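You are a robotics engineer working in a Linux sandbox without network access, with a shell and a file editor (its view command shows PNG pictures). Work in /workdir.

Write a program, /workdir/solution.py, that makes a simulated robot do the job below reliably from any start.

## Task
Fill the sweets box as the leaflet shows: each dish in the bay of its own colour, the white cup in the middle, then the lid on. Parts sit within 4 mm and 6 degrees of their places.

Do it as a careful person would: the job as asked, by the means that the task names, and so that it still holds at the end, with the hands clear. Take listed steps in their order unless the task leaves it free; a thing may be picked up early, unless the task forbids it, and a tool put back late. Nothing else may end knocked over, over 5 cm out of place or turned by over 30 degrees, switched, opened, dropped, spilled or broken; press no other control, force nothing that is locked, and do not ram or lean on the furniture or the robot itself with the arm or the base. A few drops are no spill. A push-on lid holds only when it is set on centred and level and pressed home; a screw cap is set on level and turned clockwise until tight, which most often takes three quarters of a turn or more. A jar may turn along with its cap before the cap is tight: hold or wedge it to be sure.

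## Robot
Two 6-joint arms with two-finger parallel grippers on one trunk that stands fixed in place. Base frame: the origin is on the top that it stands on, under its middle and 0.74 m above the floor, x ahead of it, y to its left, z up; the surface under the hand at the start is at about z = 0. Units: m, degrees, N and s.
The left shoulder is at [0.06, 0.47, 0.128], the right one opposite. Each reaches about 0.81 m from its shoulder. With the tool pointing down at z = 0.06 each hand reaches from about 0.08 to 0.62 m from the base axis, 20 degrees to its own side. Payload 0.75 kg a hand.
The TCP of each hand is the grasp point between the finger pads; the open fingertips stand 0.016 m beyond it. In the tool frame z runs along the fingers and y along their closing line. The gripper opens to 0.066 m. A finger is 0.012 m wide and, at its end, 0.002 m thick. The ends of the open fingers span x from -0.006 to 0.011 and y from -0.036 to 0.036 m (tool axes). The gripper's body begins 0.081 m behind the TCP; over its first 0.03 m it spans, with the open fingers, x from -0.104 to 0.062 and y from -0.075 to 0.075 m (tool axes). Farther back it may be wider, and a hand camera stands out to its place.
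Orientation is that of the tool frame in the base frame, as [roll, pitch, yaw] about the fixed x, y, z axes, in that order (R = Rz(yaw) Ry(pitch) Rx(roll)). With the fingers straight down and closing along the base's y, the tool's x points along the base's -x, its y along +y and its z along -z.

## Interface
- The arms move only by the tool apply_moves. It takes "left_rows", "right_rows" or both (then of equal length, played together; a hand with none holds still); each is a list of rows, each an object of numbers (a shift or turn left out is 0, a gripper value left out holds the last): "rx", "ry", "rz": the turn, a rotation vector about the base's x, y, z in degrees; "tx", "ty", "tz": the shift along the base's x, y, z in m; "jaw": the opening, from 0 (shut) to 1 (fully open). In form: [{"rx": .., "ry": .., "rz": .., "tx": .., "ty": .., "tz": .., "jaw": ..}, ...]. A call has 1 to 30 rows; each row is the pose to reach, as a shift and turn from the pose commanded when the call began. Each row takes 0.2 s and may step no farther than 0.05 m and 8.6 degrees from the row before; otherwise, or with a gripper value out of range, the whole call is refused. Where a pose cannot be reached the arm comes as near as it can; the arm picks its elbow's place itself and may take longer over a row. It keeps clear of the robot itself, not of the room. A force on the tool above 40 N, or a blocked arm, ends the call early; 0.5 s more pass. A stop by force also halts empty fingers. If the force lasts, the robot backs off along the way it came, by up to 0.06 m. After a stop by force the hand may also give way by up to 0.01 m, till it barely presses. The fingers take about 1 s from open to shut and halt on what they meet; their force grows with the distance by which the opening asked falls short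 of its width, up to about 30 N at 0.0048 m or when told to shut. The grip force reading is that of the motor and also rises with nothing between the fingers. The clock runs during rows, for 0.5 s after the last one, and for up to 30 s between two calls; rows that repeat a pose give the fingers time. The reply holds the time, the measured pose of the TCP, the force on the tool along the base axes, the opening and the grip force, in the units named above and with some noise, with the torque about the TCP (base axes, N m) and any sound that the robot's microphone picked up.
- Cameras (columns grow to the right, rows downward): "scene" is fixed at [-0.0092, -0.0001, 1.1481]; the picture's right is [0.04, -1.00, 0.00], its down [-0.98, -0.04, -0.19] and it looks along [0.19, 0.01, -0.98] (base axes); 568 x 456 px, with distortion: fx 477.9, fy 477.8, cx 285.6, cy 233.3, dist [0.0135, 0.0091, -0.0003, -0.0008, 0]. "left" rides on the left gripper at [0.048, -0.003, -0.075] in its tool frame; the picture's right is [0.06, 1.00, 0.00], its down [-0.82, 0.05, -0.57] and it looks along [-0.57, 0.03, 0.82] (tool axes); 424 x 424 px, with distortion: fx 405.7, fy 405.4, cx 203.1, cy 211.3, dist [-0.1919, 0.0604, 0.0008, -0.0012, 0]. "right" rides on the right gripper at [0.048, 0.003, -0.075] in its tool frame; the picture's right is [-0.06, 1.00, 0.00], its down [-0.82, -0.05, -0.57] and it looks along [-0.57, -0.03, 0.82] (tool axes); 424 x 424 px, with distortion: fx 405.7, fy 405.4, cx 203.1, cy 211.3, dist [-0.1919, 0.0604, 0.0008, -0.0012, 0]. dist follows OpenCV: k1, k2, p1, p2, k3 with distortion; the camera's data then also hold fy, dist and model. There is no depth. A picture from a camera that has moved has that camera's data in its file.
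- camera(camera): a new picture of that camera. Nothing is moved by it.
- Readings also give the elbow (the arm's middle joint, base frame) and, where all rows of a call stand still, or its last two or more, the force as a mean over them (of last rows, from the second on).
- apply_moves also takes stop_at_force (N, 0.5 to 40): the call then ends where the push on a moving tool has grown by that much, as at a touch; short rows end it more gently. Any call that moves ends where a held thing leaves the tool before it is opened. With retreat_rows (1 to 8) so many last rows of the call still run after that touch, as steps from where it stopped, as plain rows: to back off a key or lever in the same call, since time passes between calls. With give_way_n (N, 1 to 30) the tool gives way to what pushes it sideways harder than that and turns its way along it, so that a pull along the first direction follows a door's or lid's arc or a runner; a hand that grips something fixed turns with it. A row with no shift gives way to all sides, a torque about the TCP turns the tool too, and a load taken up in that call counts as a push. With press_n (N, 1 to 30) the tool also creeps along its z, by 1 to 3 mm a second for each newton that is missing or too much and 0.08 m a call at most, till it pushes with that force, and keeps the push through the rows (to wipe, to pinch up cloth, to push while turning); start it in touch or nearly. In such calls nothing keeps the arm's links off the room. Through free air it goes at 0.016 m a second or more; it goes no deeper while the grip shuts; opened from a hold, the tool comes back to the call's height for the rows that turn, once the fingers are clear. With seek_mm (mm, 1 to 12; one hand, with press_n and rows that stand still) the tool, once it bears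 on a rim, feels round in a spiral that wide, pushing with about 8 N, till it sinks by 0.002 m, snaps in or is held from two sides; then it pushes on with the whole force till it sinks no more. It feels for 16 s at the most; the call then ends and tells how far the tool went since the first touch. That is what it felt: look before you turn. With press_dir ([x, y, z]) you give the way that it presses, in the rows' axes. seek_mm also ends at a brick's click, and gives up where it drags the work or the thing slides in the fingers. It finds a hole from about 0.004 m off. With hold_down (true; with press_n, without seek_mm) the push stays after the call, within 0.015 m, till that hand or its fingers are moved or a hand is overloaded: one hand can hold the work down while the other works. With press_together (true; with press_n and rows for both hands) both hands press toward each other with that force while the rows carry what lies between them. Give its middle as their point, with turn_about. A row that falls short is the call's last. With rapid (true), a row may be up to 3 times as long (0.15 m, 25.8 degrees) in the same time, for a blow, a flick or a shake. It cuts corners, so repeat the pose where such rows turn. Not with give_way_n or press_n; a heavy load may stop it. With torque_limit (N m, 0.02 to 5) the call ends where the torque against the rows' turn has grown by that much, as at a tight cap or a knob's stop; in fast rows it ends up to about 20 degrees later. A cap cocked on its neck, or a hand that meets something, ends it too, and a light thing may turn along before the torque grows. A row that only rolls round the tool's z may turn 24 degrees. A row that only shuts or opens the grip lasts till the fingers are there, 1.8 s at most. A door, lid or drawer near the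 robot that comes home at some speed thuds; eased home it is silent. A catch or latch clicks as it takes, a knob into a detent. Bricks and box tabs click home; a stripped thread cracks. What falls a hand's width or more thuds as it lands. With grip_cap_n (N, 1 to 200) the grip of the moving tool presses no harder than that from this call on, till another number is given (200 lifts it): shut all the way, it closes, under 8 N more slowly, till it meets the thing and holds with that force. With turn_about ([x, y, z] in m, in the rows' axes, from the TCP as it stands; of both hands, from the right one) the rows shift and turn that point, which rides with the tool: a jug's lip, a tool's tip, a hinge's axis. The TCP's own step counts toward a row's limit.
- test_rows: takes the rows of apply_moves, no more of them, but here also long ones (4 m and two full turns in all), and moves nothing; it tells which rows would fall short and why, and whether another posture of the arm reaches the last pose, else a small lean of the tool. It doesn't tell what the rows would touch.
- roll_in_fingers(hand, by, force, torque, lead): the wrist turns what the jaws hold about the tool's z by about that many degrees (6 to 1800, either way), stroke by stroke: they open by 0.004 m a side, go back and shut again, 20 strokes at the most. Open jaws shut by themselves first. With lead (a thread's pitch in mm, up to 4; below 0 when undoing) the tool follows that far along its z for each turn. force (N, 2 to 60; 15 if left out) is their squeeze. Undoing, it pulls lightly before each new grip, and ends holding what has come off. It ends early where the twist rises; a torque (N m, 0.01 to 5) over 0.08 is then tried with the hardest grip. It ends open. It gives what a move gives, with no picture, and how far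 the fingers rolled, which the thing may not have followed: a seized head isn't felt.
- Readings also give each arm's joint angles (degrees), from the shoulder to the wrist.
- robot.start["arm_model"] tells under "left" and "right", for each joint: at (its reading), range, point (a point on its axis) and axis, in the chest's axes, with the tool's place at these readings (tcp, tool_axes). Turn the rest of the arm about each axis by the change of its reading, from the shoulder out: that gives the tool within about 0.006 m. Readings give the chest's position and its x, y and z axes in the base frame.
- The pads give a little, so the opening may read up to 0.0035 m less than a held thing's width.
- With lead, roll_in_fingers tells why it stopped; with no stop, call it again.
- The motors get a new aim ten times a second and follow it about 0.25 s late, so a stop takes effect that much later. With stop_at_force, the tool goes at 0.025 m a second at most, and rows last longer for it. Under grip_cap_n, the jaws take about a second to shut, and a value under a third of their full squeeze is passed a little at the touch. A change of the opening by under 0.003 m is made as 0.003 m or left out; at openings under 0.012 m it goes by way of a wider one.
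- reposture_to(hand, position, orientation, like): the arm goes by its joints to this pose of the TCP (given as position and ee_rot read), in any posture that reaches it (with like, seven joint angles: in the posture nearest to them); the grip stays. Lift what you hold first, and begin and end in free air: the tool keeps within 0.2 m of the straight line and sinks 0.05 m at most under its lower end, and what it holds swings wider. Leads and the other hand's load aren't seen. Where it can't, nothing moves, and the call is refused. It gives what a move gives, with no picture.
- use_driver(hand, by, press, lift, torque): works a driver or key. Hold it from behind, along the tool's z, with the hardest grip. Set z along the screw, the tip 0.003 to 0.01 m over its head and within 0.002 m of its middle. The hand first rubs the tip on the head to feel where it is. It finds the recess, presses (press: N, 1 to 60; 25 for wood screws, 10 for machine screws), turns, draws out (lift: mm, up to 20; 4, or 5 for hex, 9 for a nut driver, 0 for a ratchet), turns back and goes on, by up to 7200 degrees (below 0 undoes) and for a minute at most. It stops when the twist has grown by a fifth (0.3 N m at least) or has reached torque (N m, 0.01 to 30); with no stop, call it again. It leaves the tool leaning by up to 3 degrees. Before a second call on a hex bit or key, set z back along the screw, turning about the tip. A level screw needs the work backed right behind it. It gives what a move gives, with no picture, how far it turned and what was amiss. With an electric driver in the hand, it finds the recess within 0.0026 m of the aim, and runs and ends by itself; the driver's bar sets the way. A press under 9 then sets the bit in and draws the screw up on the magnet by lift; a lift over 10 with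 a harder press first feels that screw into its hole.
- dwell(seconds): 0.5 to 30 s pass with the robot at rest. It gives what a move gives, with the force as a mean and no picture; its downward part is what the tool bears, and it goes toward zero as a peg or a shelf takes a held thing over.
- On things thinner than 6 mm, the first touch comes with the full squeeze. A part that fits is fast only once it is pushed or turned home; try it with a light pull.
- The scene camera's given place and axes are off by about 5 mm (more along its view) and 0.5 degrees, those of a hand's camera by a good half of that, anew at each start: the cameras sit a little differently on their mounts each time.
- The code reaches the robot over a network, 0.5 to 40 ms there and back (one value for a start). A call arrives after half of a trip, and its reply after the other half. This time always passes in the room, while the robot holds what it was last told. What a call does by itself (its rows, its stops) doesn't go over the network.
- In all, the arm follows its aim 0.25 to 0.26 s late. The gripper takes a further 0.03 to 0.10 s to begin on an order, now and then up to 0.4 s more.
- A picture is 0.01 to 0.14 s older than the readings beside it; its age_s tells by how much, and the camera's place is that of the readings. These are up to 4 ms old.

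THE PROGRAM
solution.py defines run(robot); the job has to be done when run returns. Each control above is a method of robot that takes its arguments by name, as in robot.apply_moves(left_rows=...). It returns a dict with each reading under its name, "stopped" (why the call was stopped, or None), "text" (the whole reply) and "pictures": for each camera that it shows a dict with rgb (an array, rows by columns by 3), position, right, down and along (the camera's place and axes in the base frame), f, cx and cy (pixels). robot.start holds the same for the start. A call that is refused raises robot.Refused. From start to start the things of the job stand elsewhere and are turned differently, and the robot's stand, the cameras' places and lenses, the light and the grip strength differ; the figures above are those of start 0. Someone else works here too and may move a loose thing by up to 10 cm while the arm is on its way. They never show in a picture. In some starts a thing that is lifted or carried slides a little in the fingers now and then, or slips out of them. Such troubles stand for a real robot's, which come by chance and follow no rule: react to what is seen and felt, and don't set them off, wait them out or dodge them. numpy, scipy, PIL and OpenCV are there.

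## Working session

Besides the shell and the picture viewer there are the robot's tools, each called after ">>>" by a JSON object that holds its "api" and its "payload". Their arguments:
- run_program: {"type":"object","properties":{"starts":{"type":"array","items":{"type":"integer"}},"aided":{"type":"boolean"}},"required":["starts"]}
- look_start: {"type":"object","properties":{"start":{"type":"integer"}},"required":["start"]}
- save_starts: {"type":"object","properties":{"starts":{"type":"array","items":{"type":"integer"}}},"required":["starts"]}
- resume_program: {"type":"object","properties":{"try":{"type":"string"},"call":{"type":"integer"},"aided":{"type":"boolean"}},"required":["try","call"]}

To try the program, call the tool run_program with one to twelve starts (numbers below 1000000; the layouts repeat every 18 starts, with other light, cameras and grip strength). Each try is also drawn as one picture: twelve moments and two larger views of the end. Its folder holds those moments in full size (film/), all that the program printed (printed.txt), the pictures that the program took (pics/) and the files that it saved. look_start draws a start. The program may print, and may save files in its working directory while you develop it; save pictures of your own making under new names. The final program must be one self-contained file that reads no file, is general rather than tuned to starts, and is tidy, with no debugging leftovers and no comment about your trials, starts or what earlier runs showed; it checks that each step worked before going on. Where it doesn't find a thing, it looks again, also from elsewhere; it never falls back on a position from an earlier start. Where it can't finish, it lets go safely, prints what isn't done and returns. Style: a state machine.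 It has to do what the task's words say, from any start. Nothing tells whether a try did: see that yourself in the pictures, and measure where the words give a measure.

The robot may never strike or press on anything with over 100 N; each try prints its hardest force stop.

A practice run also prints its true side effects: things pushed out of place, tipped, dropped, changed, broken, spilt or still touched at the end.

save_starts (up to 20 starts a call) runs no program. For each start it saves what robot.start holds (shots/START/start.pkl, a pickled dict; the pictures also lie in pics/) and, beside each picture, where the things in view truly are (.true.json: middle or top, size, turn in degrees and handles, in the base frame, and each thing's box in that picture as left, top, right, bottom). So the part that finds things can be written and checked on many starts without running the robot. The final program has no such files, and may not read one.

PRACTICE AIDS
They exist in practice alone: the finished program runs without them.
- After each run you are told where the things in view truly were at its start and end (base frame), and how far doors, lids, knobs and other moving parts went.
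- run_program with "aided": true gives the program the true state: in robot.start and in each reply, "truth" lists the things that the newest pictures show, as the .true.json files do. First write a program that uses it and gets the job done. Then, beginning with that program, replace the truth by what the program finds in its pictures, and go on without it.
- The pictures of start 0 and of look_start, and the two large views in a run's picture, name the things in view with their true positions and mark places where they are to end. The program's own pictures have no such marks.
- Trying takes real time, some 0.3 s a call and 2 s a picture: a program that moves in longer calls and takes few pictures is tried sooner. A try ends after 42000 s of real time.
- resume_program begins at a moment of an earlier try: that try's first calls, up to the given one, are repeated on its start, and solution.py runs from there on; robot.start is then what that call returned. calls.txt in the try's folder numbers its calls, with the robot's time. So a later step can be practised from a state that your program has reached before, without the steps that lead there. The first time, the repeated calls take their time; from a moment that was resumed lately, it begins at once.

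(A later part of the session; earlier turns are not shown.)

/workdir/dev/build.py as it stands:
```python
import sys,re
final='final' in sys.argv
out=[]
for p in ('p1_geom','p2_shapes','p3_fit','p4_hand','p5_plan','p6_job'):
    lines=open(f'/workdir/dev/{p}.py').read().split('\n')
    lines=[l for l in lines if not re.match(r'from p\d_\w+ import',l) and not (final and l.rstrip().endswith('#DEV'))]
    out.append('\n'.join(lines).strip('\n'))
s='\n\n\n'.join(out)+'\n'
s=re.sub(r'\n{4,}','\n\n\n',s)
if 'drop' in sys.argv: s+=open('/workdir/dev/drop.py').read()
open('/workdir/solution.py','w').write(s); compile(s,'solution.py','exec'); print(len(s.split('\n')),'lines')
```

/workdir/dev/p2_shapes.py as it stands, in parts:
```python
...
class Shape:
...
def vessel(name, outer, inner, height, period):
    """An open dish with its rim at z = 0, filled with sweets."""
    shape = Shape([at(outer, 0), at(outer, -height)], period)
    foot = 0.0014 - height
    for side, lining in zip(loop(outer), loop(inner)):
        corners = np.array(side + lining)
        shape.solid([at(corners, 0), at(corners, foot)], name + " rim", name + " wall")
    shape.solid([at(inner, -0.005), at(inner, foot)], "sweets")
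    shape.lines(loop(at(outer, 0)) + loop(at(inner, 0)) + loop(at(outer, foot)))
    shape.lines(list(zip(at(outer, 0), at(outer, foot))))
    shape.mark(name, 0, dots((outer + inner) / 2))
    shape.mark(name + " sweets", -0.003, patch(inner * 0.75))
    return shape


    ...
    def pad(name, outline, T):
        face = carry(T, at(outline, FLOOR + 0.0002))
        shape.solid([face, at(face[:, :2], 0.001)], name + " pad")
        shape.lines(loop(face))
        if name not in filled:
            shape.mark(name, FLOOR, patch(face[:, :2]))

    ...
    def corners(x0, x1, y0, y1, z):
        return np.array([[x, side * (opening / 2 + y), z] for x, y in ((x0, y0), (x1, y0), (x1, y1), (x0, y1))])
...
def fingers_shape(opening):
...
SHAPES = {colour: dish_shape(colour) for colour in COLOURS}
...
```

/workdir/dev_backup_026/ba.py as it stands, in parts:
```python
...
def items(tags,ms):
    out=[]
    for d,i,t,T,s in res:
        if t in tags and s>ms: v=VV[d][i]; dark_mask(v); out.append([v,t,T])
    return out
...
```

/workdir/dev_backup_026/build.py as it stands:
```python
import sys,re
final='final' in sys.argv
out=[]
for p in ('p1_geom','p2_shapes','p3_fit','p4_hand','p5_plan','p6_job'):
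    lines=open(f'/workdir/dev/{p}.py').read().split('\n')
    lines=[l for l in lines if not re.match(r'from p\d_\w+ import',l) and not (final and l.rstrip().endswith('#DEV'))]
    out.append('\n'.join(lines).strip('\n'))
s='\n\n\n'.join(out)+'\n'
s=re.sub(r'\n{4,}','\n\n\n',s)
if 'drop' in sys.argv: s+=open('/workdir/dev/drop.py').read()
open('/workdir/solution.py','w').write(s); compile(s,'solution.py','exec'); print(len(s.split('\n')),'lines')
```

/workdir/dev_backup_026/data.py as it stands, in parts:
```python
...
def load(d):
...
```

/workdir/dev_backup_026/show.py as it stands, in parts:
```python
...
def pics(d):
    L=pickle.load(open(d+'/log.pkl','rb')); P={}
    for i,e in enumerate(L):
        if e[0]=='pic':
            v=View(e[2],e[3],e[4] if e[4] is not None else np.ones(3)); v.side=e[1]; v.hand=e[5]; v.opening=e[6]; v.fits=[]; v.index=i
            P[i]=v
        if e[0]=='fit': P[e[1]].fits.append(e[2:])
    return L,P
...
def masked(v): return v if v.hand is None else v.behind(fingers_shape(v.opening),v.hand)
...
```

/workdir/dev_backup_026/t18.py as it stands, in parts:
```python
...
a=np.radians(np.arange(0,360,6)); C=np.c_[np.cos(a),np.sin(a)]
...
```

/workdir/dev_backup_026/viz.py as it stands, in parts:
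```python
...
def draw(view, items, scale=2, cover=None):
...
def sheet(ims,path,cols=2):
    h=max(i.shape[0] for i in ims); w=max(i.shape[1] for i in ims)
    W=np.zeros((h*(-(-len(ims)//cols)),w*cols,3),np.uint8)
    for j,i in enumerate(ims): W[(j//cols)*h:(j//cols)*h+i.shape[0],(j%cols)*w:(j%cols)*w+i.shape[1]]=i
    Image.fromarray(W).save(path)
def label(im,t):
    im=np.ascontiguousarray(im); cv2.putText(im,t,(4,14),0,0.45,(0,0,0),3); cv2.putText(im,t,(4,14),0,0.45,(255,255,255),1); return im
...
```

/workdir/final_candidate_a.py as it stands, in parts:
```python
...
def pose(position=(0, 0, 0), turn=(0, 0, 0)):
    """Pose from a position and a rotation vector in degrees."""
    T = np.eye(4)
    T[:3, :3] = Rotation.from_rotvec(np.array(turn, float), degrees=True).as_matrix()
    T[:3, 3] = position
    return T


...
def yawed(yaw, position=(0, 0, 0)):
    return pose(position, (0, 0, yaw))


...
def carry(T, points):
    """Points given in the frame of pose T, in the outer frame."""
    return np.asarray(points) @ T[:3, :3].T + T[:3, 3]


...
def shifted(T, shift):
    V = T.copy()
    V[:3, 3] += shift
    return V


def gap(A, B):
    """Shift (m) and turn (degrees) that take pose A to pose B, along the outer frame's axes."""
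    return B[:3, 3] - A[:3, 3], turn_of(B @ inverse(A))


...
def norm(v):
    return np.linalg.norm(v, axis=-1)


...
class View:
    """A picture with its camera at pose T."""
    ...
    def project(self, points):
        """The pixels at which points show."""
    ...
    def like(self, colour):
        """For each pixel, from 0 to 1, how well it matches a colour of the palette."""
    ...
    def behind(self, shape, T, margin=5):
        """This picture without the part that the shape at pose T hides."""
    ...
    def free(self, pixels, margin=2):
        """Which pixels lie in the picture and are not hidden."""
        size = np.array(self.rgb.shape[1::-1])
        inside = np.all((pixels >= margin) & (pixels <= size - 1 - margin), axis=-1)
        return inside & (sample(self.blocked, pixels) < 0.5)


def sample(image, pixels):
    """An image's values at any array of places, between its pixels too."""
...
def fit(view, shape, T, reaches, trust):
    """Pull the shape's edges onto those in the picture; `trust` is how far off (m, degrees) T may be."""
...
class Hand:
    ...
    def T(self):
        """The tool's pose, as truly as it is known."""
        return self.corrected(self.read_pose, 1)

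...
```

```bash
cd /workdir/dev; python summ.py 027 | cut -c1-420; awk '$1>=120 && $1<=215' ../runs/027_start74/notes.txt | cut -c1-130; python - <<'E'
from show import *
L,P=pics('/workdir/runs/027_start74')
d=[i for i,e in enumerate(L) if e[0]=='note' and e[1].startswith('STOP')][0]
ids=[max(i for i in P if i<d)]+[i for i in P if i>d and P[i].side!='scene'][:3]
sheet([label(draw(P[i],[],1),f'{i}') for i in ids],'/tmp/a.png',4)
E
```

```text
027_start72 tries [2, 1, 1, 3, 1, 2, 2, 1] t 677.4 | seat xy 1.7 z -0.9..2.0 (0.0) tilt 1.1 yaw 0.6 | 122:LOST:red 124:find:red 517:relay:purple 545:STOP[stopped in row 6 (left hand): the held thing left the t] 546:recover:purple 551:find:purple 588:relay:purple 684:find:purple 1005:relay:pink 1080:find:pink 1301:STOP[stopped in row 4 (right hand): the held thing left the ] 1302:recover:white 1309:find:white
027_start73 tries [1, 1, 1, 1, 1, 2, 1, 1] t 534.3 | seat xy 1.3 z -0.5..1.7 (0.1) tilt 0.8 yaw 0.4 | 743:relay:pink 813:find:pink
027_start74 tries [1, 0, 0, 0, 0, 0, 0, 0] t 688.5 | seat xy 0.0 z 0.0..0.0 (0.0) tilt 0.0 yaw 0.0 | mount 0.77 139:STOP[stopped in row 11 (right hand): the held thing left the] 140:recover:red 147:find:red 153:LOST:red 155:LOST:red 162:LOST:red 164:LOST:red 173:LOST:red 175:LOST:red
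027_start75 tries [1, 1, 1, 1, 1, 1, 1, 1] t 513.5 | seat xy 2.1 z -0.7..1.7 (0.1) tilt 0.6 yaw 0.4 | 
027_start76 tries [1, 1, 2, 2, 2, 2, 1, 1] t 708.7 | seat xy 1.4 z -0.7..1.7 (0.1) tilt 0.9 yaw 0.6 | 427:LOST:green 429:find:green 466:weak:green:0.78291816 574:relay:purple 654:find:purple 773:relay:yellow 887:find:yellow 1025:relay:pink 1106:find:pink
027_start77 tries [1, 1, 1, 1, 1, 2, 1, 1] t 565.7 | seat xy 1.8 z -0.6..1.6 (0.2) tilt 2.1 yaw 0.6 | 880:relay:pink 954:find:pink 1249:weak:box:0.7543946
027_start78 tries [1, 1, 1, 1, 3, 3, 1, 2] t 724.5 | seat xy 1.3 z -0.5..2.2 (0.1) tilt 0.8 yaw 0.3 | 688:STOP[stopped in row 6 (left hand): the held thing left the t] 689:recover:yellow 694:find:yellow 744:relay:yellow 824:find:yellow 985:relay:pink 1066:find:pink 1122:STOP[stopped in row 5 (right hand): the held thing left the ] 1123:recover:pink 1130:find:pink 1560:STOP[stopped in row 7 (right hand): the held thin
027_start79 tries [2, 1, 1, 1, 2, 2, 1, 1] t 578.4 | seat xy 1.2 z -0.5..1.6 (0.3) tilt 0.6 yaw 0.6 | 726:LOST:yellow 728:find:yellow 866:relay:pink 941:find:pink
027_start80 tries [1, 1, 1, 1, 1, 1, 1, 1] t 513.6 | seat xy 1.8 z -1.0..1.9 (0.2) tilt 2.5 yaw 0.3 | 
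027_start81 tries [2, 2, 1, 1, 1, 2, 1, 1] t 622.4 | seat xy 1.6 z -0.6..1.6 (0.2) tilt 0.5 yaw 0.6 | 141:STOP[stopped in row 3 (left hand): the held thing left the t] 142:recover:red 149:find:red 887:relay:pink 962:find:pink
120 off 0.02 [0.9, 1.2, -0.0] [0.3, -0.0, -0.3]
124 track red 0.9833795 355 moved [-0.1, 0.1, -0.0] [-0.0, -0.6, -0.4]
126 off 0 [-0.4, 0.3, 0.2] [0.3, -0.4, -0.2]
127 STATE grip red right 84.70
129 grip 50.20 33.30
133 track red 0.9967949 311 moved [0.3, -0.2, -0.0] [-0.0, 0.2, 0.0]
135 STATE deliver red right 87.80
139 STOP stopped in row 11 (right hand): the held thing left the tool; the commanded pose is now the measured one
140 STATE recover red right 92.20
147 STATE find red right 97.10
151 track box 0.8659091 381 moved [-6.9, 3.4, -3.6] [-0.5, -0.4, 1.3]
153 track red LOST
155 track red LOST
160 track box 0.8275109 379 moved [-0.1, -3.8, 0.7] [0.2, -0.5, 0.7]
162 track red LOST
164 track red LOST
171 track box 0.92515594 445 moved [5.8, 3.7, 0.8] [0.2, -0.1, 0.1]
173 track red LOST
175 track red LOST
177 lead red 0 1.00 0 [398.3, -32.4, 36.0]
181 lead red 1 0.60 0 [357.0, -75.0, 36.0]
188 lead red 2 1.00 1 [398.3, -32.4, 36.0]
192 lead red 3 0.84 1 [360.0, -66.0, 36.0]
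196 lead red 4 1.00 2 [398.3, -32.4, 36.0]
200 lead red 5 0.29 0 [500.0, -84.0, 30.0]
204 lead red 6 0.29 0 [320.0, 84.0, 30.0]
210 lead red 7 0.29 0 [500.0, 84.0, 30.0]
214 lead red 8 0.29 0 [320.0, -252.0, 30.0]
```

View /tmp/a.png

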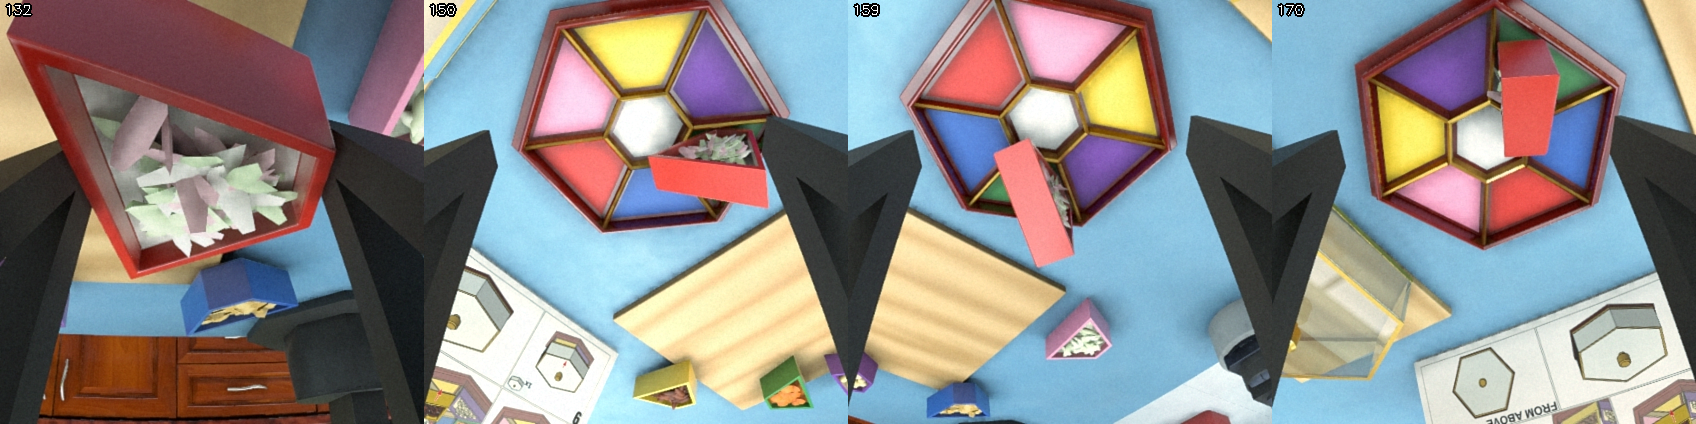

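```bash
cd /workdir/dev; mkdir -p ../dev_backup_027; cp *.py ../dev_backup_027/; cat > t58.py <<'E'
from show import *
cases=[('022_start0','white',1615),('022_start2','yellow',1053),('022_start3','white',1338),('022_start4','red',146),('023_start13','yellow',680),('023_start15','yellow',824),('025_start19','purple',739),('027_start74','red',139),('024_start2','pink',1024)]
truth={'022_start0':(0.332,-0.163,0.029,100),'022_start2':(0.382,-0.121,0.034,176),'022_start3':(0.353,-0.056,0.045,87),'022_start4':(0.203,0.087,0.021,167),'023_start13':(0.331,0.033,0.036,77),'023_start15':(0.253,-0.056,0.043,90),'025_start19':(0.203,-0.063,0.04,101),'027_start74':(0.328,-0.016,0.035,90),'024_start2':(0.349,-0.066,0.049,39)}
out=[]
for run,name,d in cases:
    L,P=pics('/workdir/runs/'+run); c=np.array(truth[run][:3]); n=0; neg=0
    for i,v in P.items():
        if i>d and v.side!='scene':
            w=masked(v); px=w.project(c[None]+0.02*np.array([[1,0,0],[-1,0,0],[0,1,0],[0,-1,0]]))
            seen=w.free(px,15).all() and norm(c-v.T[:3,3])<0.36
            if seen and n<6: n+=1; out.append((run,name,i,L[i][2],v.T,L[i][4],v.hand,v.opening,truth[run]))
    print(run,n)
    del L,P
pickle.dump(out,open('tumbled.pkl','wb'))
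E
python t58.py; sed -n 1,60p viz.py
```

```text
022_start0 6
022_start2 6
022_start3 6
022_start4 4
023_start13 6
023_start15 6
025_start19 6
027_start74 6
024_start2 6
from p3_fit import *
from PIL import Image
def draw(view, items, scale=2, cover=None):
    im=cv2.resize(np.clip(view.rgb,0,255).astype(np.uint8),None,fx=scale,fy=scale,interpolation=cv2.INTER_CUBIC)
    if view.blocked.any():
        b=cv2.resize(view.blocked,None,fx=scale,fy=scale)>0.5
        cs,_=cv2.findContours(b.astype(np.uint8),cv2.RETR_LIST,cv2.CHAIN_APPROX_NONE); cv2.drawContours(im,cs,-1,(255,128,0),1)
    for it in items:
        shape,T=it[:2]; cv=it[2] if len(it)>2 else cover
        p,n,f,e=outline(view,shape,T)
        if not len(p): continue
        px=view.project(carry(T,p)); o=find_edges(view,px,n,f,e,2)
        for q,oo in zip(px,o):
            c=(0,255,0) if abs(oo)<1 else (255,0,255)
            cv2.circle(im,tuple(np.round(((q+0.5)*scale-0.5)*16).astype(int)),16,c,-1,cv2.LINE_AA,4)
    return im
def sheet(ims,path,cols=2):
    h=max(i.shape[0] for i in ims); w=max(i.shape[1] for i in ims)
    W=np.zeros((h*(-(-len(ims)//cols)),w*cols,3),np.uint8)
    for j,i in enumerate(ims): W[(j//cols)*h:(j//cols)*h+i.shape[0],(j%cols)*w:(j%cols)*w+i.shape[1]]=i
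    Image.fromarray(W).save(path)
def label(im,t):
    im=np.ascontiguousarray(im); cv2.putText(im,t,(4,14),0,0.45,(0,0,0),3); cv2.putText(im,t,(4,14),0,0.45,(255,255,255),1); return im
def dark_mask(v):
    m=((v.rgb.max(-1)<75)&(np.ptp(v.rgb,axis=-1)<22)).astype(np.uint8)
    m=cv2.morphologyEx(m,cv2.MORPH_OPEN,np.ones((15,15),np.uint8))
    v.blocked=cv2.dilate(m,np.ones((11,11),np.uint8)).astype(np.float32)
```

```bash
cd /workdir/dev; sed -i 's|shape.solid(\[at(inner, -0.005), at(inner, foot)\], "sweets")|shape.solid([at(inner, -0.005), at(inner, foot)], "sweets", name + " wall")|' p2_shapes.py; cat > t59.py <<'E'
from show import *
import time,p3_fit
D=pickle.load(open('tumbled.pkl','rb'))
def view_of(e):
    v=View(e[3],e[4],e[5]); return v.behind(fingers_shape(e[7]),e[6])
def attitudes(period):
    return [pose(turn=carry(yawed(side),(angle,0,0)))@yawed(yaw) for angle in range(30,181,20) for side in range(0,360,20) for yaw in range(0,period,20)]
ATT={p:np.array(attitudes(p)) for p in (60,360)}
def silhouettes(view,name,centre,keep=30,cell=0.002):
    shape=SHAPES[name]; middle=shape.corners.mean(0); half=36; n=14
    g=np.arange(-half-n,half+n+1)*cell
    ray=centre-view.T[:3,3]; ray/=norm(ray)
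    u=np.cross(ray,view.T[:3,0]); u/=norm(u); axes=np.array([u,np.cross(ray,u)])
    plane=centre+np.stack(np.meshgrid(g,g,indexing='ij'),-1)@axes
    px=view.project(plane); free=view.free(px)
    own=np.float32(sample(view.like(name),px)*free); sw=np.float32(sample(view.like(name+' sweets'),px)*free)
    out=[]
    def mask(points):
        flat=points@axes.T
        return cv2.fillConvexPoly(np.zeros((2*half+1,)*2,np.float32),cv2.convexHull(np.int32(np.rint(flat[:,::-1]/cell+half))),1)
    mouth=(shape.marks[1][1]/0.75)
    for R in ATT[shape.period]:
        body=mask(carry(R,shape.corners-middle))
        opening=mask(carry(R,mouth-middle))*(R[:3,2]@ray<0)
        ring=cv2.dilate(body,np.ones((5,5)))-body
        wall=body-opening
        s=cv2.matchTemplate(own,np.float32((wall+0.3*opening)/body.sum()-0.6*ring/ring.sum()),cv2.TM_CCORR)+cv2.matchTemplate(sw,np.float32(opening/body.sum()),cv2.TM_CCORR)
        i,j=np.unravel_index(s.argmax(),s.shape)
        out.append((s[i,j],shifted(R,plane[i+half,j+half])@pose(-middle)))
    return sorted(out,key=lambda o:-o[0])[:keep]
if __name__=='__main__':
    ims=[]; 
    for k,e in enumerate(D):
        run,name,i=e[:3]; v=view_of(e); sh=SHAPES[name]; t0=time.time()
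        c=np.array(e[8][:3]); 
        C=silhouettes(v,name,c); t1=time.time(); res=[]
        for s,T in C:
            mid=sh.corners.mean(0)
            rough=fit(v,sh,T,(10,7),(0.02,6.0)); res.append(fit(v,sh,rough.T,(6,4,3,2),(0.04,15.)))
        j=max(range(len(res)),key=lambda j:res[j].merit); r=res[j]
        cen=carry(r.T,sh.corners.mean(0))
        print(run,name,i,'s %.2f rank %d share %.2f n %d good %d'%(C[0][0],j,r.share,r.count,sum(x.share>0.85 for x in res)),'off',((cen-c)*1000).round(),'tilt %.0f/%d'%(np.degrees(np.arccos(r.T[2,2])),e[8][3]),'%.1f %.1f'%(t1-t0,time.time()-t1))
        im=draw(v,[(sh,r.T)],1.5); p=(v.project(c[None])[0]*1.5).astype(int); im=np.pad(im,((90,90),(90,90),(0,0)))[p[1]:p[1]+180,p[0]:p[0]+180]
        ims.append(label(im,f'{k} {r.share:.2f}'))
    sheet(ims,'/tmp/a.png',9)
E
python t59.py
```

```text
022_start0 white 1657 s 0.86 rank 15 share 0.96 n 53 good 4 off [2. 4. 6.] tilt 100/100 0.6 0.6
022_start0 white 1661 s 0.88 rank 19 share 0.88 n 50 good 1 off [4. 1. 2.] tilt 99/100 0.6 0.6
022_start0 white 1696 s 0.75 rank 3 share 0.64 n 55 good 0 off [ 2.  8. -3.] tilt 100/100 0.6 0.6
022_start0 white 1700 s 0.85 rank 27 share 0.96 n 48 good 1 off [ 1.  5. -2.] tilt 81/100 0.6 0.6
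022_start0 white 1820 s 0.85 rank 20 share 0.76 n 50 good 0 off [ 7. -2. 18.] tilt 126/100 0.8 0.7
022_start0 white 1824 s 0.86 rank 22 share 0.97 n 56 good 4 off [1. 2. 4.] tilt 81/100 0.6 0.9
022_start2 yellow 1068 s 0.49 rank 11 share 0.63 n 46 good 0 off [-45.   1.  -8.] tilt 136/176 3.5 0.6
022_start2 yellow 1077 s 0.65 rank 23 share 0.57 n 53 good 0 off [-28. -13.  18.] tilt 92/176 3.5 0.7
022_start2 yellow 1088 s 0.63 rank 0 share 0.44 n 24 good 0 off [-40.   2.   5.] tilt 112/176 3.5 0.6
022_start2 yellow 1098 s 0.48 rank 28 share 0.58 n 40 good 0 off [-47.  -1.  -3.] tilt 152/176 3.4 0.6
022_start2 yellow 1102 s 0.43 rank 0 share 0.30 n 20 good 0 off [-27.  -3.  -4.] tilt 130/176 3.6 0.6
022_start2 yellow 1109 s 0.49 rank 8 share 0.56 n 43 good 0 off [-42.  -6.   5.] tilt 160/176 3.4 0.7
022_start3 white 1349 s 0.74 rank 0 share 0.77 n 47 good 0 off [ 0. -2. 19.] tilt 74/87 0.6 0.6
022_start3 white 1358 s 0.86 rank 10 share 0.85 n 61 good 0 off [3. 6. 3.] tilt 85/87 0.6 0.6
022_start3 white 1369 s 0.79 rank 13 share 0.88 n 50 good 1 off [-4.  8.  1.] tilt 88/87 0.6 0.7
022_start3 white 1379 s 0.75 rank 14 share 0.74 n 43 good 0 off [3. 3. 9.] tilt 78/87 0.6 0.7
022_start3 white 1383 s 0.82 rank 0 share 0.85 n 45 good 0 off [ 7.  6. 10.] tilt 96/87 0.6 0.6
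022_start3 white 1396 s 0.70 rank 0 share 0.78 n 78 good 0 off [1. 2. 1.] tilt 87/87 0.5 0.7
022_start4 red 230 s 0.87 rank 9 share 1.00 n 61 good 12 off [-2.  0.  1.] tilt 165/167 3.4 0.7
022_start4 red 234 s 0.88 rank 0 share 1.00 n 56 good 12 off [-2.  1. -1.] tilt 166/167 3.5 0.6
022_start4 red 246 s 0.81 rank 24 share 0.88 n 43 good 1 off [  7. -20. -27.] tilt 170/167 3.4 0.6
022_start4 red 440 s 0.82 rank 4 share 0.96 n 80 good 13 off [-3. -2. -0.] tilt 169/167 3.4 0.7
023_start13 yellow 691 s 0.87 rank 20 share 0.93 n 82 good 2 off [-4.  2.  5.] tilt 96/77 3.5 0.7
023_start13 yellow 700 s 0.80 rank 13 share 0.86 n 64 good 1 off [ 9. -0. 10.] tilt 128/77 3.5 0.6
023_start13 yellow 712 s 0.74 rank 1 share 0.66 n 51 good 0 off [-11. -14.  24.] tilt 136/77 3.4 0.6
023_start13 yellow 722 s 0.88 rank 0 share 0.96 n 89 good 5 off [-4.  6. 13.] tilt 107/77 3.4 0.6
023_start13 yellow 726 s 0.83 rank 28 share 0.85 n 100 good 0 off [-9.  5. 29.] tilt 116/77 3.8 0.7
023_start13 yellow 735 s 0.86 rank 8 share 0.82 n 101 good 0 off [-4. -1.  5.] tilt 87/77 3.5 0.7
023_start15 yellow 835 s 0.78 rank 26 share 0.84 n 109 good 3 off [ 1.  3. 13.] tilt 89/90 3.6 0.7
023_start15 yellow 844 s 0.80 rank 11 share 0.71 n 41 good 0 off [-3. 12.  8.] tilt 109/90 3.7 0.7
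023_start15 yellow 853 s 0.75 rank 19 share 0.76 n 44 good 0 off [-2. -5. -9.] tilt 128/90 3.3 0.6
023_start15 yellow 863 s 0.82 rank 18 share 0.97 n 59 good 4 off [ 1.  5. 11.] tilt 90/90 3.4 0.6
023_start15 yellow 867 s 0.78 rank 26 share 0.66 n 41 good 0 off [-12.  20.  18.] tilt 88/90 3.4 0.7
023_start15 yellow 876 s 0.63 rank 25 share 0.70 n 47 good 0 off [  7. -35.  12.] tilt 110/90 3.5 0.7
025_start19 purple 752 s 0.71 rank 8 share 0.90 n 54 good 2 off [ 5. -9. 19.] tilt 107/101 3.5 0.7
025_start19 purple 761 s 0.79 rank 20 share 0.86 n 86 good 4 off [  6.  -6. -16.] tilt 89/101 3.5 0.6
025_start19 purple 782 s 0.76 rank 10 share 0.84 n 52 good 0 off [  4. -13.  21.] tilt 69/101 3.5 0.6
025_start19 purple 786 s 0.74 rank 25 share 0.83 n 62 good 0 off [ 4. -2.  7.] tilt 99/101 3.5 0.6
025_start19 purple 801 s 0.80 rank 0 share 0.49 n 36 good 0 off [10. -2. 21.] tilt 104/101 3.6 0.7
025_start19 purple 805 s 0.73 rank 9 share 0.80 n 77 good 0 off [ 4. -7. 17.] tilt 105/101 3.6 0.6
027_start74 red 150 s 0.69 rank 6 share 0.74 n 40 good 0 off [  8. -10.   7.] tilt 130/90 3.5 0.7
027_start74 red 159 s 0.79 rank 24 share 0.94 n 58 good 1 off [ -4. -12.   1.] tilt 90/90 3.5 0.8
027_start74 red 170 s 0.77 rank 18 share 0.83 n 94 good 0 off [ 1. -7.  9.] tilt 91/90 3.5 0.7
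027_start74 red 180 s 0.85 rank 16 share 0.72 n 59 good 0 off [10. -9. 10.] tilt 72/90 3.4 0.7
027_start74 red 184 s 0.73 rank 21 share 0.62 n 41 good 0 off [ 16. -10.   5.] tilt 124/90 3.5 0.7
027_start74 red 191 s 0.84 rank 18 share 0.83 n 100 good 0 off [ 20. -21.   7.] tilt 70/90 3.5 0.7
024_start2 pink 1035 s 0.72 rank 10 share 0.84 n 81 good 0 off [ -3.  -7. -24.] tilt 66/39 3.4 0.6
024_start2 pink 1044 s 0.47 rank 4 share 0.97 n 158 good 4 off [ -1. -11.   0.] tilt 39/39 3.4 0.9
024_start2 pink 1055 s 0.70 rank 4 share 0.99 n 140 good 1 off [ 5. -8.  0.] tilt 39/39 3.4 0.7
024_start2 pink 1065 s 0.70 rank 10 share 0.82 n 60 good 0 off [ -4. -19. -11.] tilt 69/39 3.6 0.7
024_start2 pink 1069 s 0.58 rank 1 share 0.98 n 130 good 3 off [-4. -9. -0.] tilt 38/39 3.7 0.8
024_start2 pink 1076 s 0.70 rank 28 share 0.81 n 62 good 0 off [-10. -18.   4.] tilt 68/39 3.5 0.6
```

View /tmp/a.png

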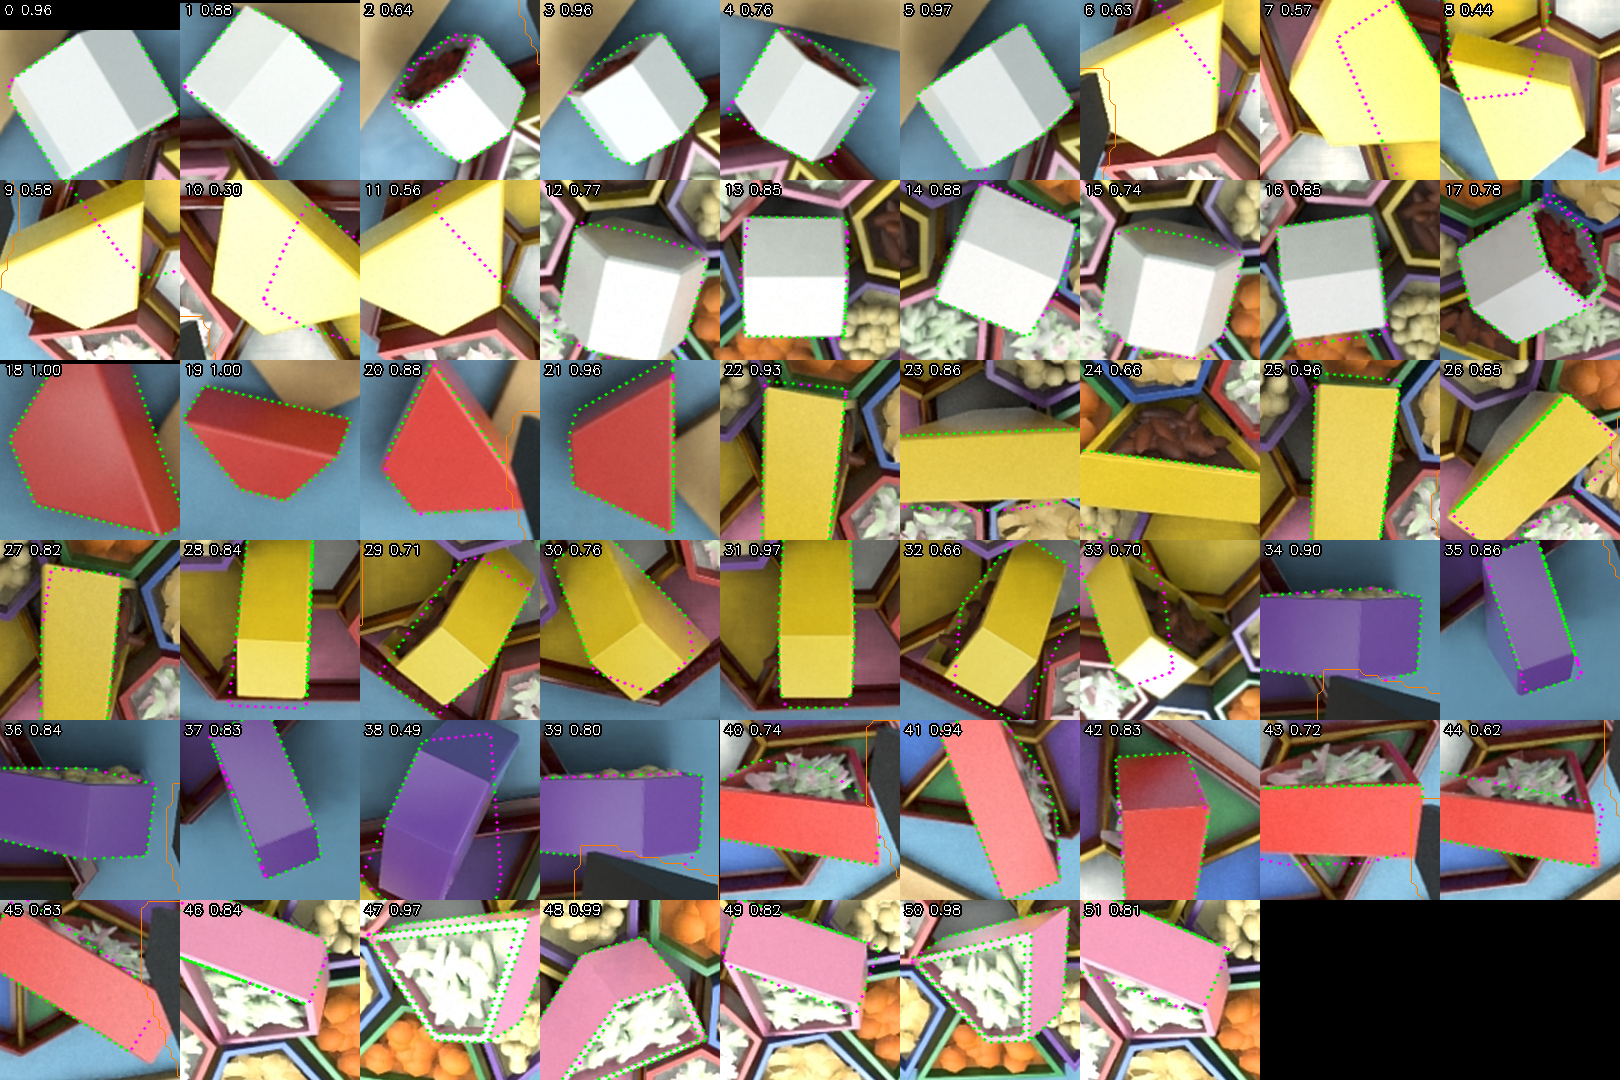

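```bash
cd /workdir/dev; cat > t60.py <<'E'
from show import *
import time,p3_fit,sys
D=pickle.load(open('tumbled.pkl','rb'))
def view_of(e):
    v=View(e[3],e[4],e[5]); return v.behind(fingers_shape(e[7]),e[6])
def creased(name):
    shape=copy.copy(SHAPES[name]); f=shape.faces.copy()
    for i,j in np.ndindex(f.shape):
        if f[i,j].endswith('wall'): f[i,j]=f"{name} {np.round(shape.planes[i,j,:3],1)+0.0} wall"
    shape.faces=f; return shape
def own(view,name):
    return np.maximum(view.like(name),view.like('gold in glare')) if name=='yellow' else view.like(name)
def silhouettes(view,name,centre,turns,cell=0.003):
    shape=SHAPES[name]; middle=shape.corners.mean(0); half=22; n=6
    g=np.arange(-half-n,half+n+1)*cell
    ray=centre-view.T[:3,3]; ray/=norm(ray)
    u=np.cross(ray,view.T[:3,0]); u/=norm(u); axes=np.array([u,np.cross(ray,u)])
    plane=centre+np.stack(np.meshgrid(g,g,indexing='ij'),-1)@axes
    px=view.project(plane); free=view.free(px)
    o=np.float32(np.where(free,sample(own(view,name),px),0.5)); sw=np.float32(np.where(free,sample(view.like(name+' sweets'),px),0.5))
    def mask(points):
        flat=points@axes.T
        return cv2.fillConvexPoly(np.zeros((2*half+1,)*2,np.float32),cv2.convexHull(np.int32(np.rint(flat[:,::-1]/cell+half))),1)
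    mouth=shape.corners[shape.corners[:,2]==0]*0.88
    S=[];Pp=[]
    for R in turns:
        body=mask(carry(R,shape.corners-middle))
        opening=mask(carry(R,mouth-middle))*(R[:3,2]@ray<0)
        ring=cv2.dilate(body,np.ones((5,5)))-body
        s=cv2.matchTemplate(o,np.float32((body-0.7*opening)/body.sum()-0.6*ring/ring.sum()),cv2.TM_CCORR)+cv2.matchTemplate(sw,np.float32(opening/body.sum()),cv2.TM_CCORR)
        i,j=np.unravel_index(s.argmax(),s.shape); S.append(s[i,j]); Pp.append(plane[i+half,j+half])
    return np.array(S),np.array(Pp)
def overturned(views,name,centre,keep=16):
    shape=creased(name); middle=shape.corners.mean(0)
    turns=[pose(turn=carry(yawed(side),(angle,0,0)))@yawed(yaw) for angle in range(40,181,20) for side in range(0,360,20) for yaw in range(0,shape.period,20)]
    S,Pp=zip(*[silhouettes(v,name,centre,turns) for v in views]); S=np.mean(S,0); res=[]; done=[]
    for k in np.argsort(-S):
        if any(norm(gap(turns[k],R)[1])<15 for R in done): continue
        done.append(turns[k])
        R=turns[k]; places=[p[k] for p in Pp]
        for reaches,tr in (((10,7),(0.01,6.0)),((7,5),(0.01,4.0)),((4,3),(0.005,2.0)),((3,2),(0.005,0.5))):
            fits=[fit(v,shape,shifted(R,p)@pose(-middle),reaches,tr) for v,p in zip(views,places)]
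            places=[carry(f.T,middle) for f in fits]
            R=pose(turn=np.mean([gap(R,f.T)[1] for f in fits],0))@R
        res.append((sum(f.count for f in fits)*np.mean([f.share for f in fits])**2,np.mean([f.share for f in fits]),shifted(R,np.mean(places,0))@pose(-middle),fits,S[k],len(res)))
        if len(res)>=keep: break
    return sorted(res,key=lambda r:-r[0])
if __name__=='__main__':
    ims=[]; runs=list(dict.fromkeys(e[0] for e in D))
    for run in runs:
        E=[e for e in D if e[0]==run]
        for G in (E[:3],E[-3:]):
            name=G[0][1]; c=np.array(G[0][8][:3]); V=[view_of(e) for e in G]; t0=time.time()
            if run=='022_start2': c=c+(0.0,0,0)
            res=overturned(V,name,c); m,sh,T,fits,s,rank=res[0]
            rival=next((r for r in res if r[2][:3,2]@T[:3,2]<0.9),res[-1])
            print(run,name,'s %.2f rank %d merit %.0f rival %.0f share %.2f'%(s,rank,m,rival[0],sh),'off',((carry(T,SHAPES[name].corners.mean(0))-c)*1000).round(),'z',T[:3,2].round(2),'tilt %.0f/%d'%(np.degrees(np.arccos(T[2,2])),G[0][8][3]),'%.1fs'%(time.time()-t0))
            for v,f in zip(V,fits):
                im=draw(v,[(creased(name),f.T)],1); p=(v.project(c[None])[0]).astype(int); im=np.pad(im,((75,75),(75,75),(0,0)))[p[1]:p[1]+150,p[0]:p[0]+150]
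                ims.append(label(im,f'{f.share:.2f}'))
    sheet(ims,'/tmp/a.png',12)
E
python t60.py
```

```text
022_start0 white s 0.76 rank 0 merit 170 rival 112 share 0.83 off [2. 4. 4.] z [-0.18 -0.97 -0.17] tilt 100/100 2.8s
022_start0 white s 0.78 rank 9 merit 178 rival 46 share 0.89 off [1. 2. 2.] z [0.18 0.97 0.17] tilt 80/100 2.7s
022_start2 yellow s 0.50 rank 11 merit 9 rival 7 share 0.30 off [-19.  -6.   2.] z [-0.28 -0.94 -0.2 ] tilt 101/176 7.6s
022_start2 yellow s 0.35 rank 0 merit 6 rival 6 share 0.27 off [-24.   2.  -4.] z [ 0.19 -0.62 -0.76] tilt 140/176 7.3s
022_start3 white s 0.70 rank 8 merit 209 rival 184 share 0.88 off [3. 7. 3.] z [-0.78 -0.62 -0.09] tilt 95/87 2.6s
022_start3 white s 0.66 rank 8 merit 150 rival 132 share 0.82 off [3. 4. 2.] z [0.78 0.62 0.08] tilt 85/87 3.0s
022_start4 red s 0.81 rank 0 merit 108 rival 19 share 0.78 off [1. 1. 3.] z [ 0.31  0.04 -0.95] tilt 162/167 7.3s
022_start4 red s 0.81 rank 0 merit 122 rival 11 share 0.77 off [ 1. -0.  1.] z [ 0.27  0.08 -0.96] tilt 164/167 7.6s
023_start13 yellow s 0.70 rank 0 merit 111 rival 81 share 0.67 off [-2. -0.  2.] z [0.85 0.5  0.18] tilt 80/77 7.6s
023_start13 yellow s 0.81 rank 0 merit 113 rival 95 share 0.73 off [-3.  1.  3.] z [0.86 0.49 0.15] tilt 81/77 7.8s
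023_start15 yellow s 0.66 rank 15 merit 47 rival 13 share 0.53 off [ 3. -1.  3.] z [-0.89 -0.45 -0.06] tilt 94/90 7.5s
023_start15 yellow s 0.63 rank 2 merit 59 rival 6 share 0.55 off [ 4. -4.  6.] z [-0.89 -0.45 -0.06] tilt 93/90 8.4s
025_start19 purple s 0.68 rank 0 merit 18 rival 16 share 0.38 off [ 17. -10.  -3.] z [0.38 0.91 0.14] tilt 82/101 7.4s
025_start19 purple s 0.65 rank 14 merit 45 rival 41 share 0.53 off [ 3. -2.  6.] z [-0.54 -0.82 -0.19] tilt 101/101 7.6s
027_start74 red s 0.73 rank 0 merit 41 rival 7 share 0.55 off [-2. -2.  3.] z [-0.54 -0.83 -0.17] tilt 100/90 8.7s
027_start74 red s 0.70 rank 12 merit 40 rival 6 share 0.47 off [-1. -9.  3.] z [-0.41 -0.9  -0.17] tilt 100/90 8.0s
024_start2 pink s 0.55 rank 2 merit 413 rival 14 share 0.97 off [ 1. -9.  0.] z [0.56 0.28 0.78] tilt 39/39 7.7s
024_start2 pink s 0.60 rank 12 merit 375 rival 48 share 0.98 off [-3. -7.  0.] z [0.56 0.28 0.78] tilt 39/39 7.5s
```

View /tmp/a.png

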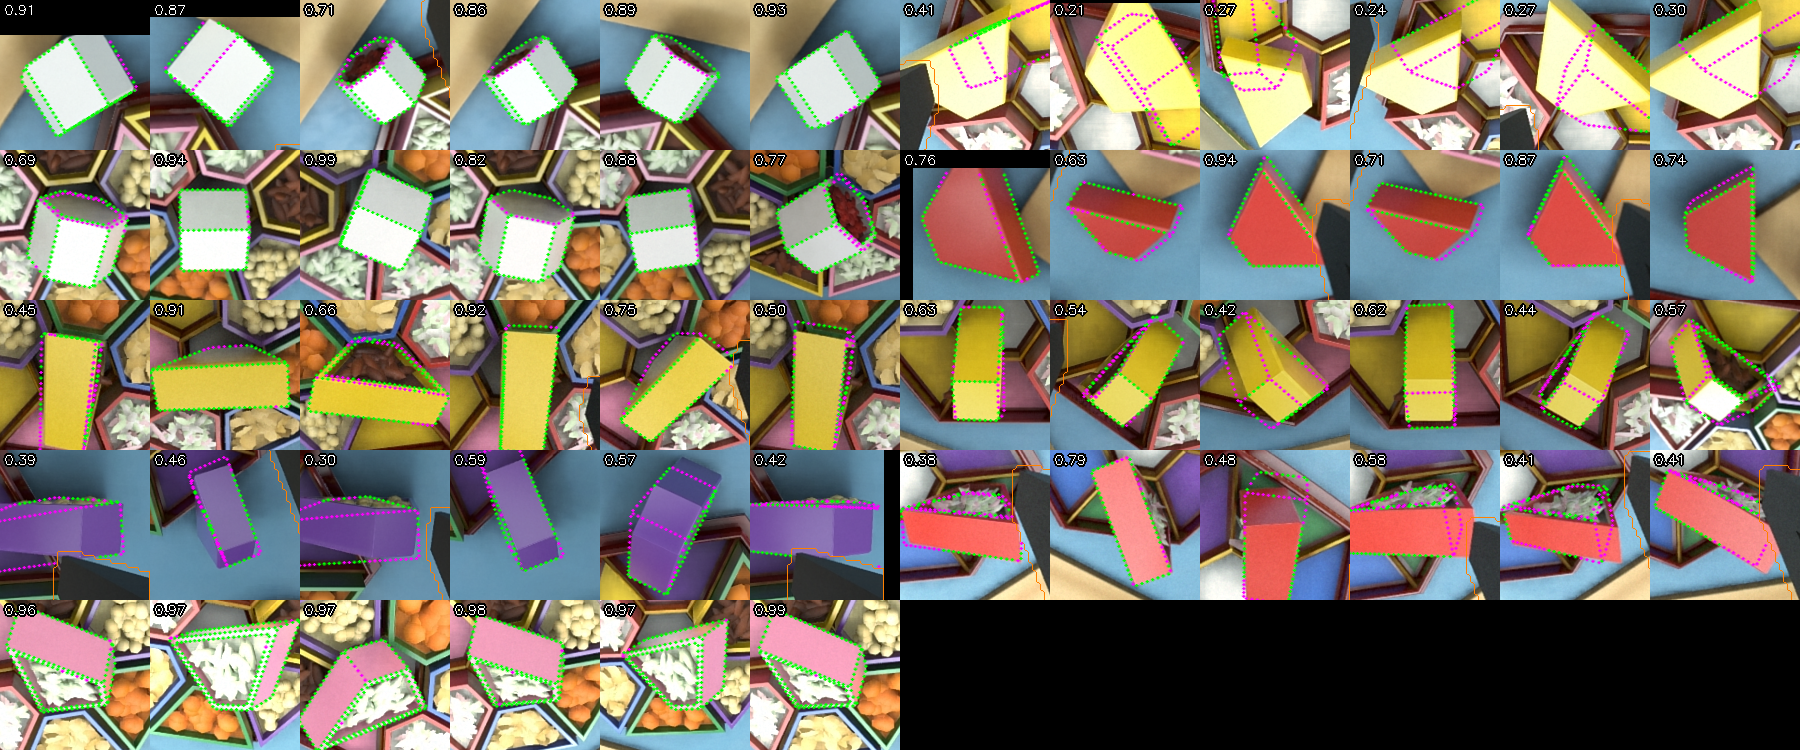

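```bash
cd /workdir/dev; cp ../dev_backup_027/p2_shapes.py .; for f in p1_geom p2_shapes p3_fit p4_hand p5_plan p6_job; do cmp $f.py ../dev_backup_027/$f.py; done; python build.py final; cmp ../solution.py ../final_candidate_a.py && echo same; grep -n "DEV\|note(\|LOG\|pickle\|open(\|truth" ../solution.py
```

```text
1572 lines
same
```

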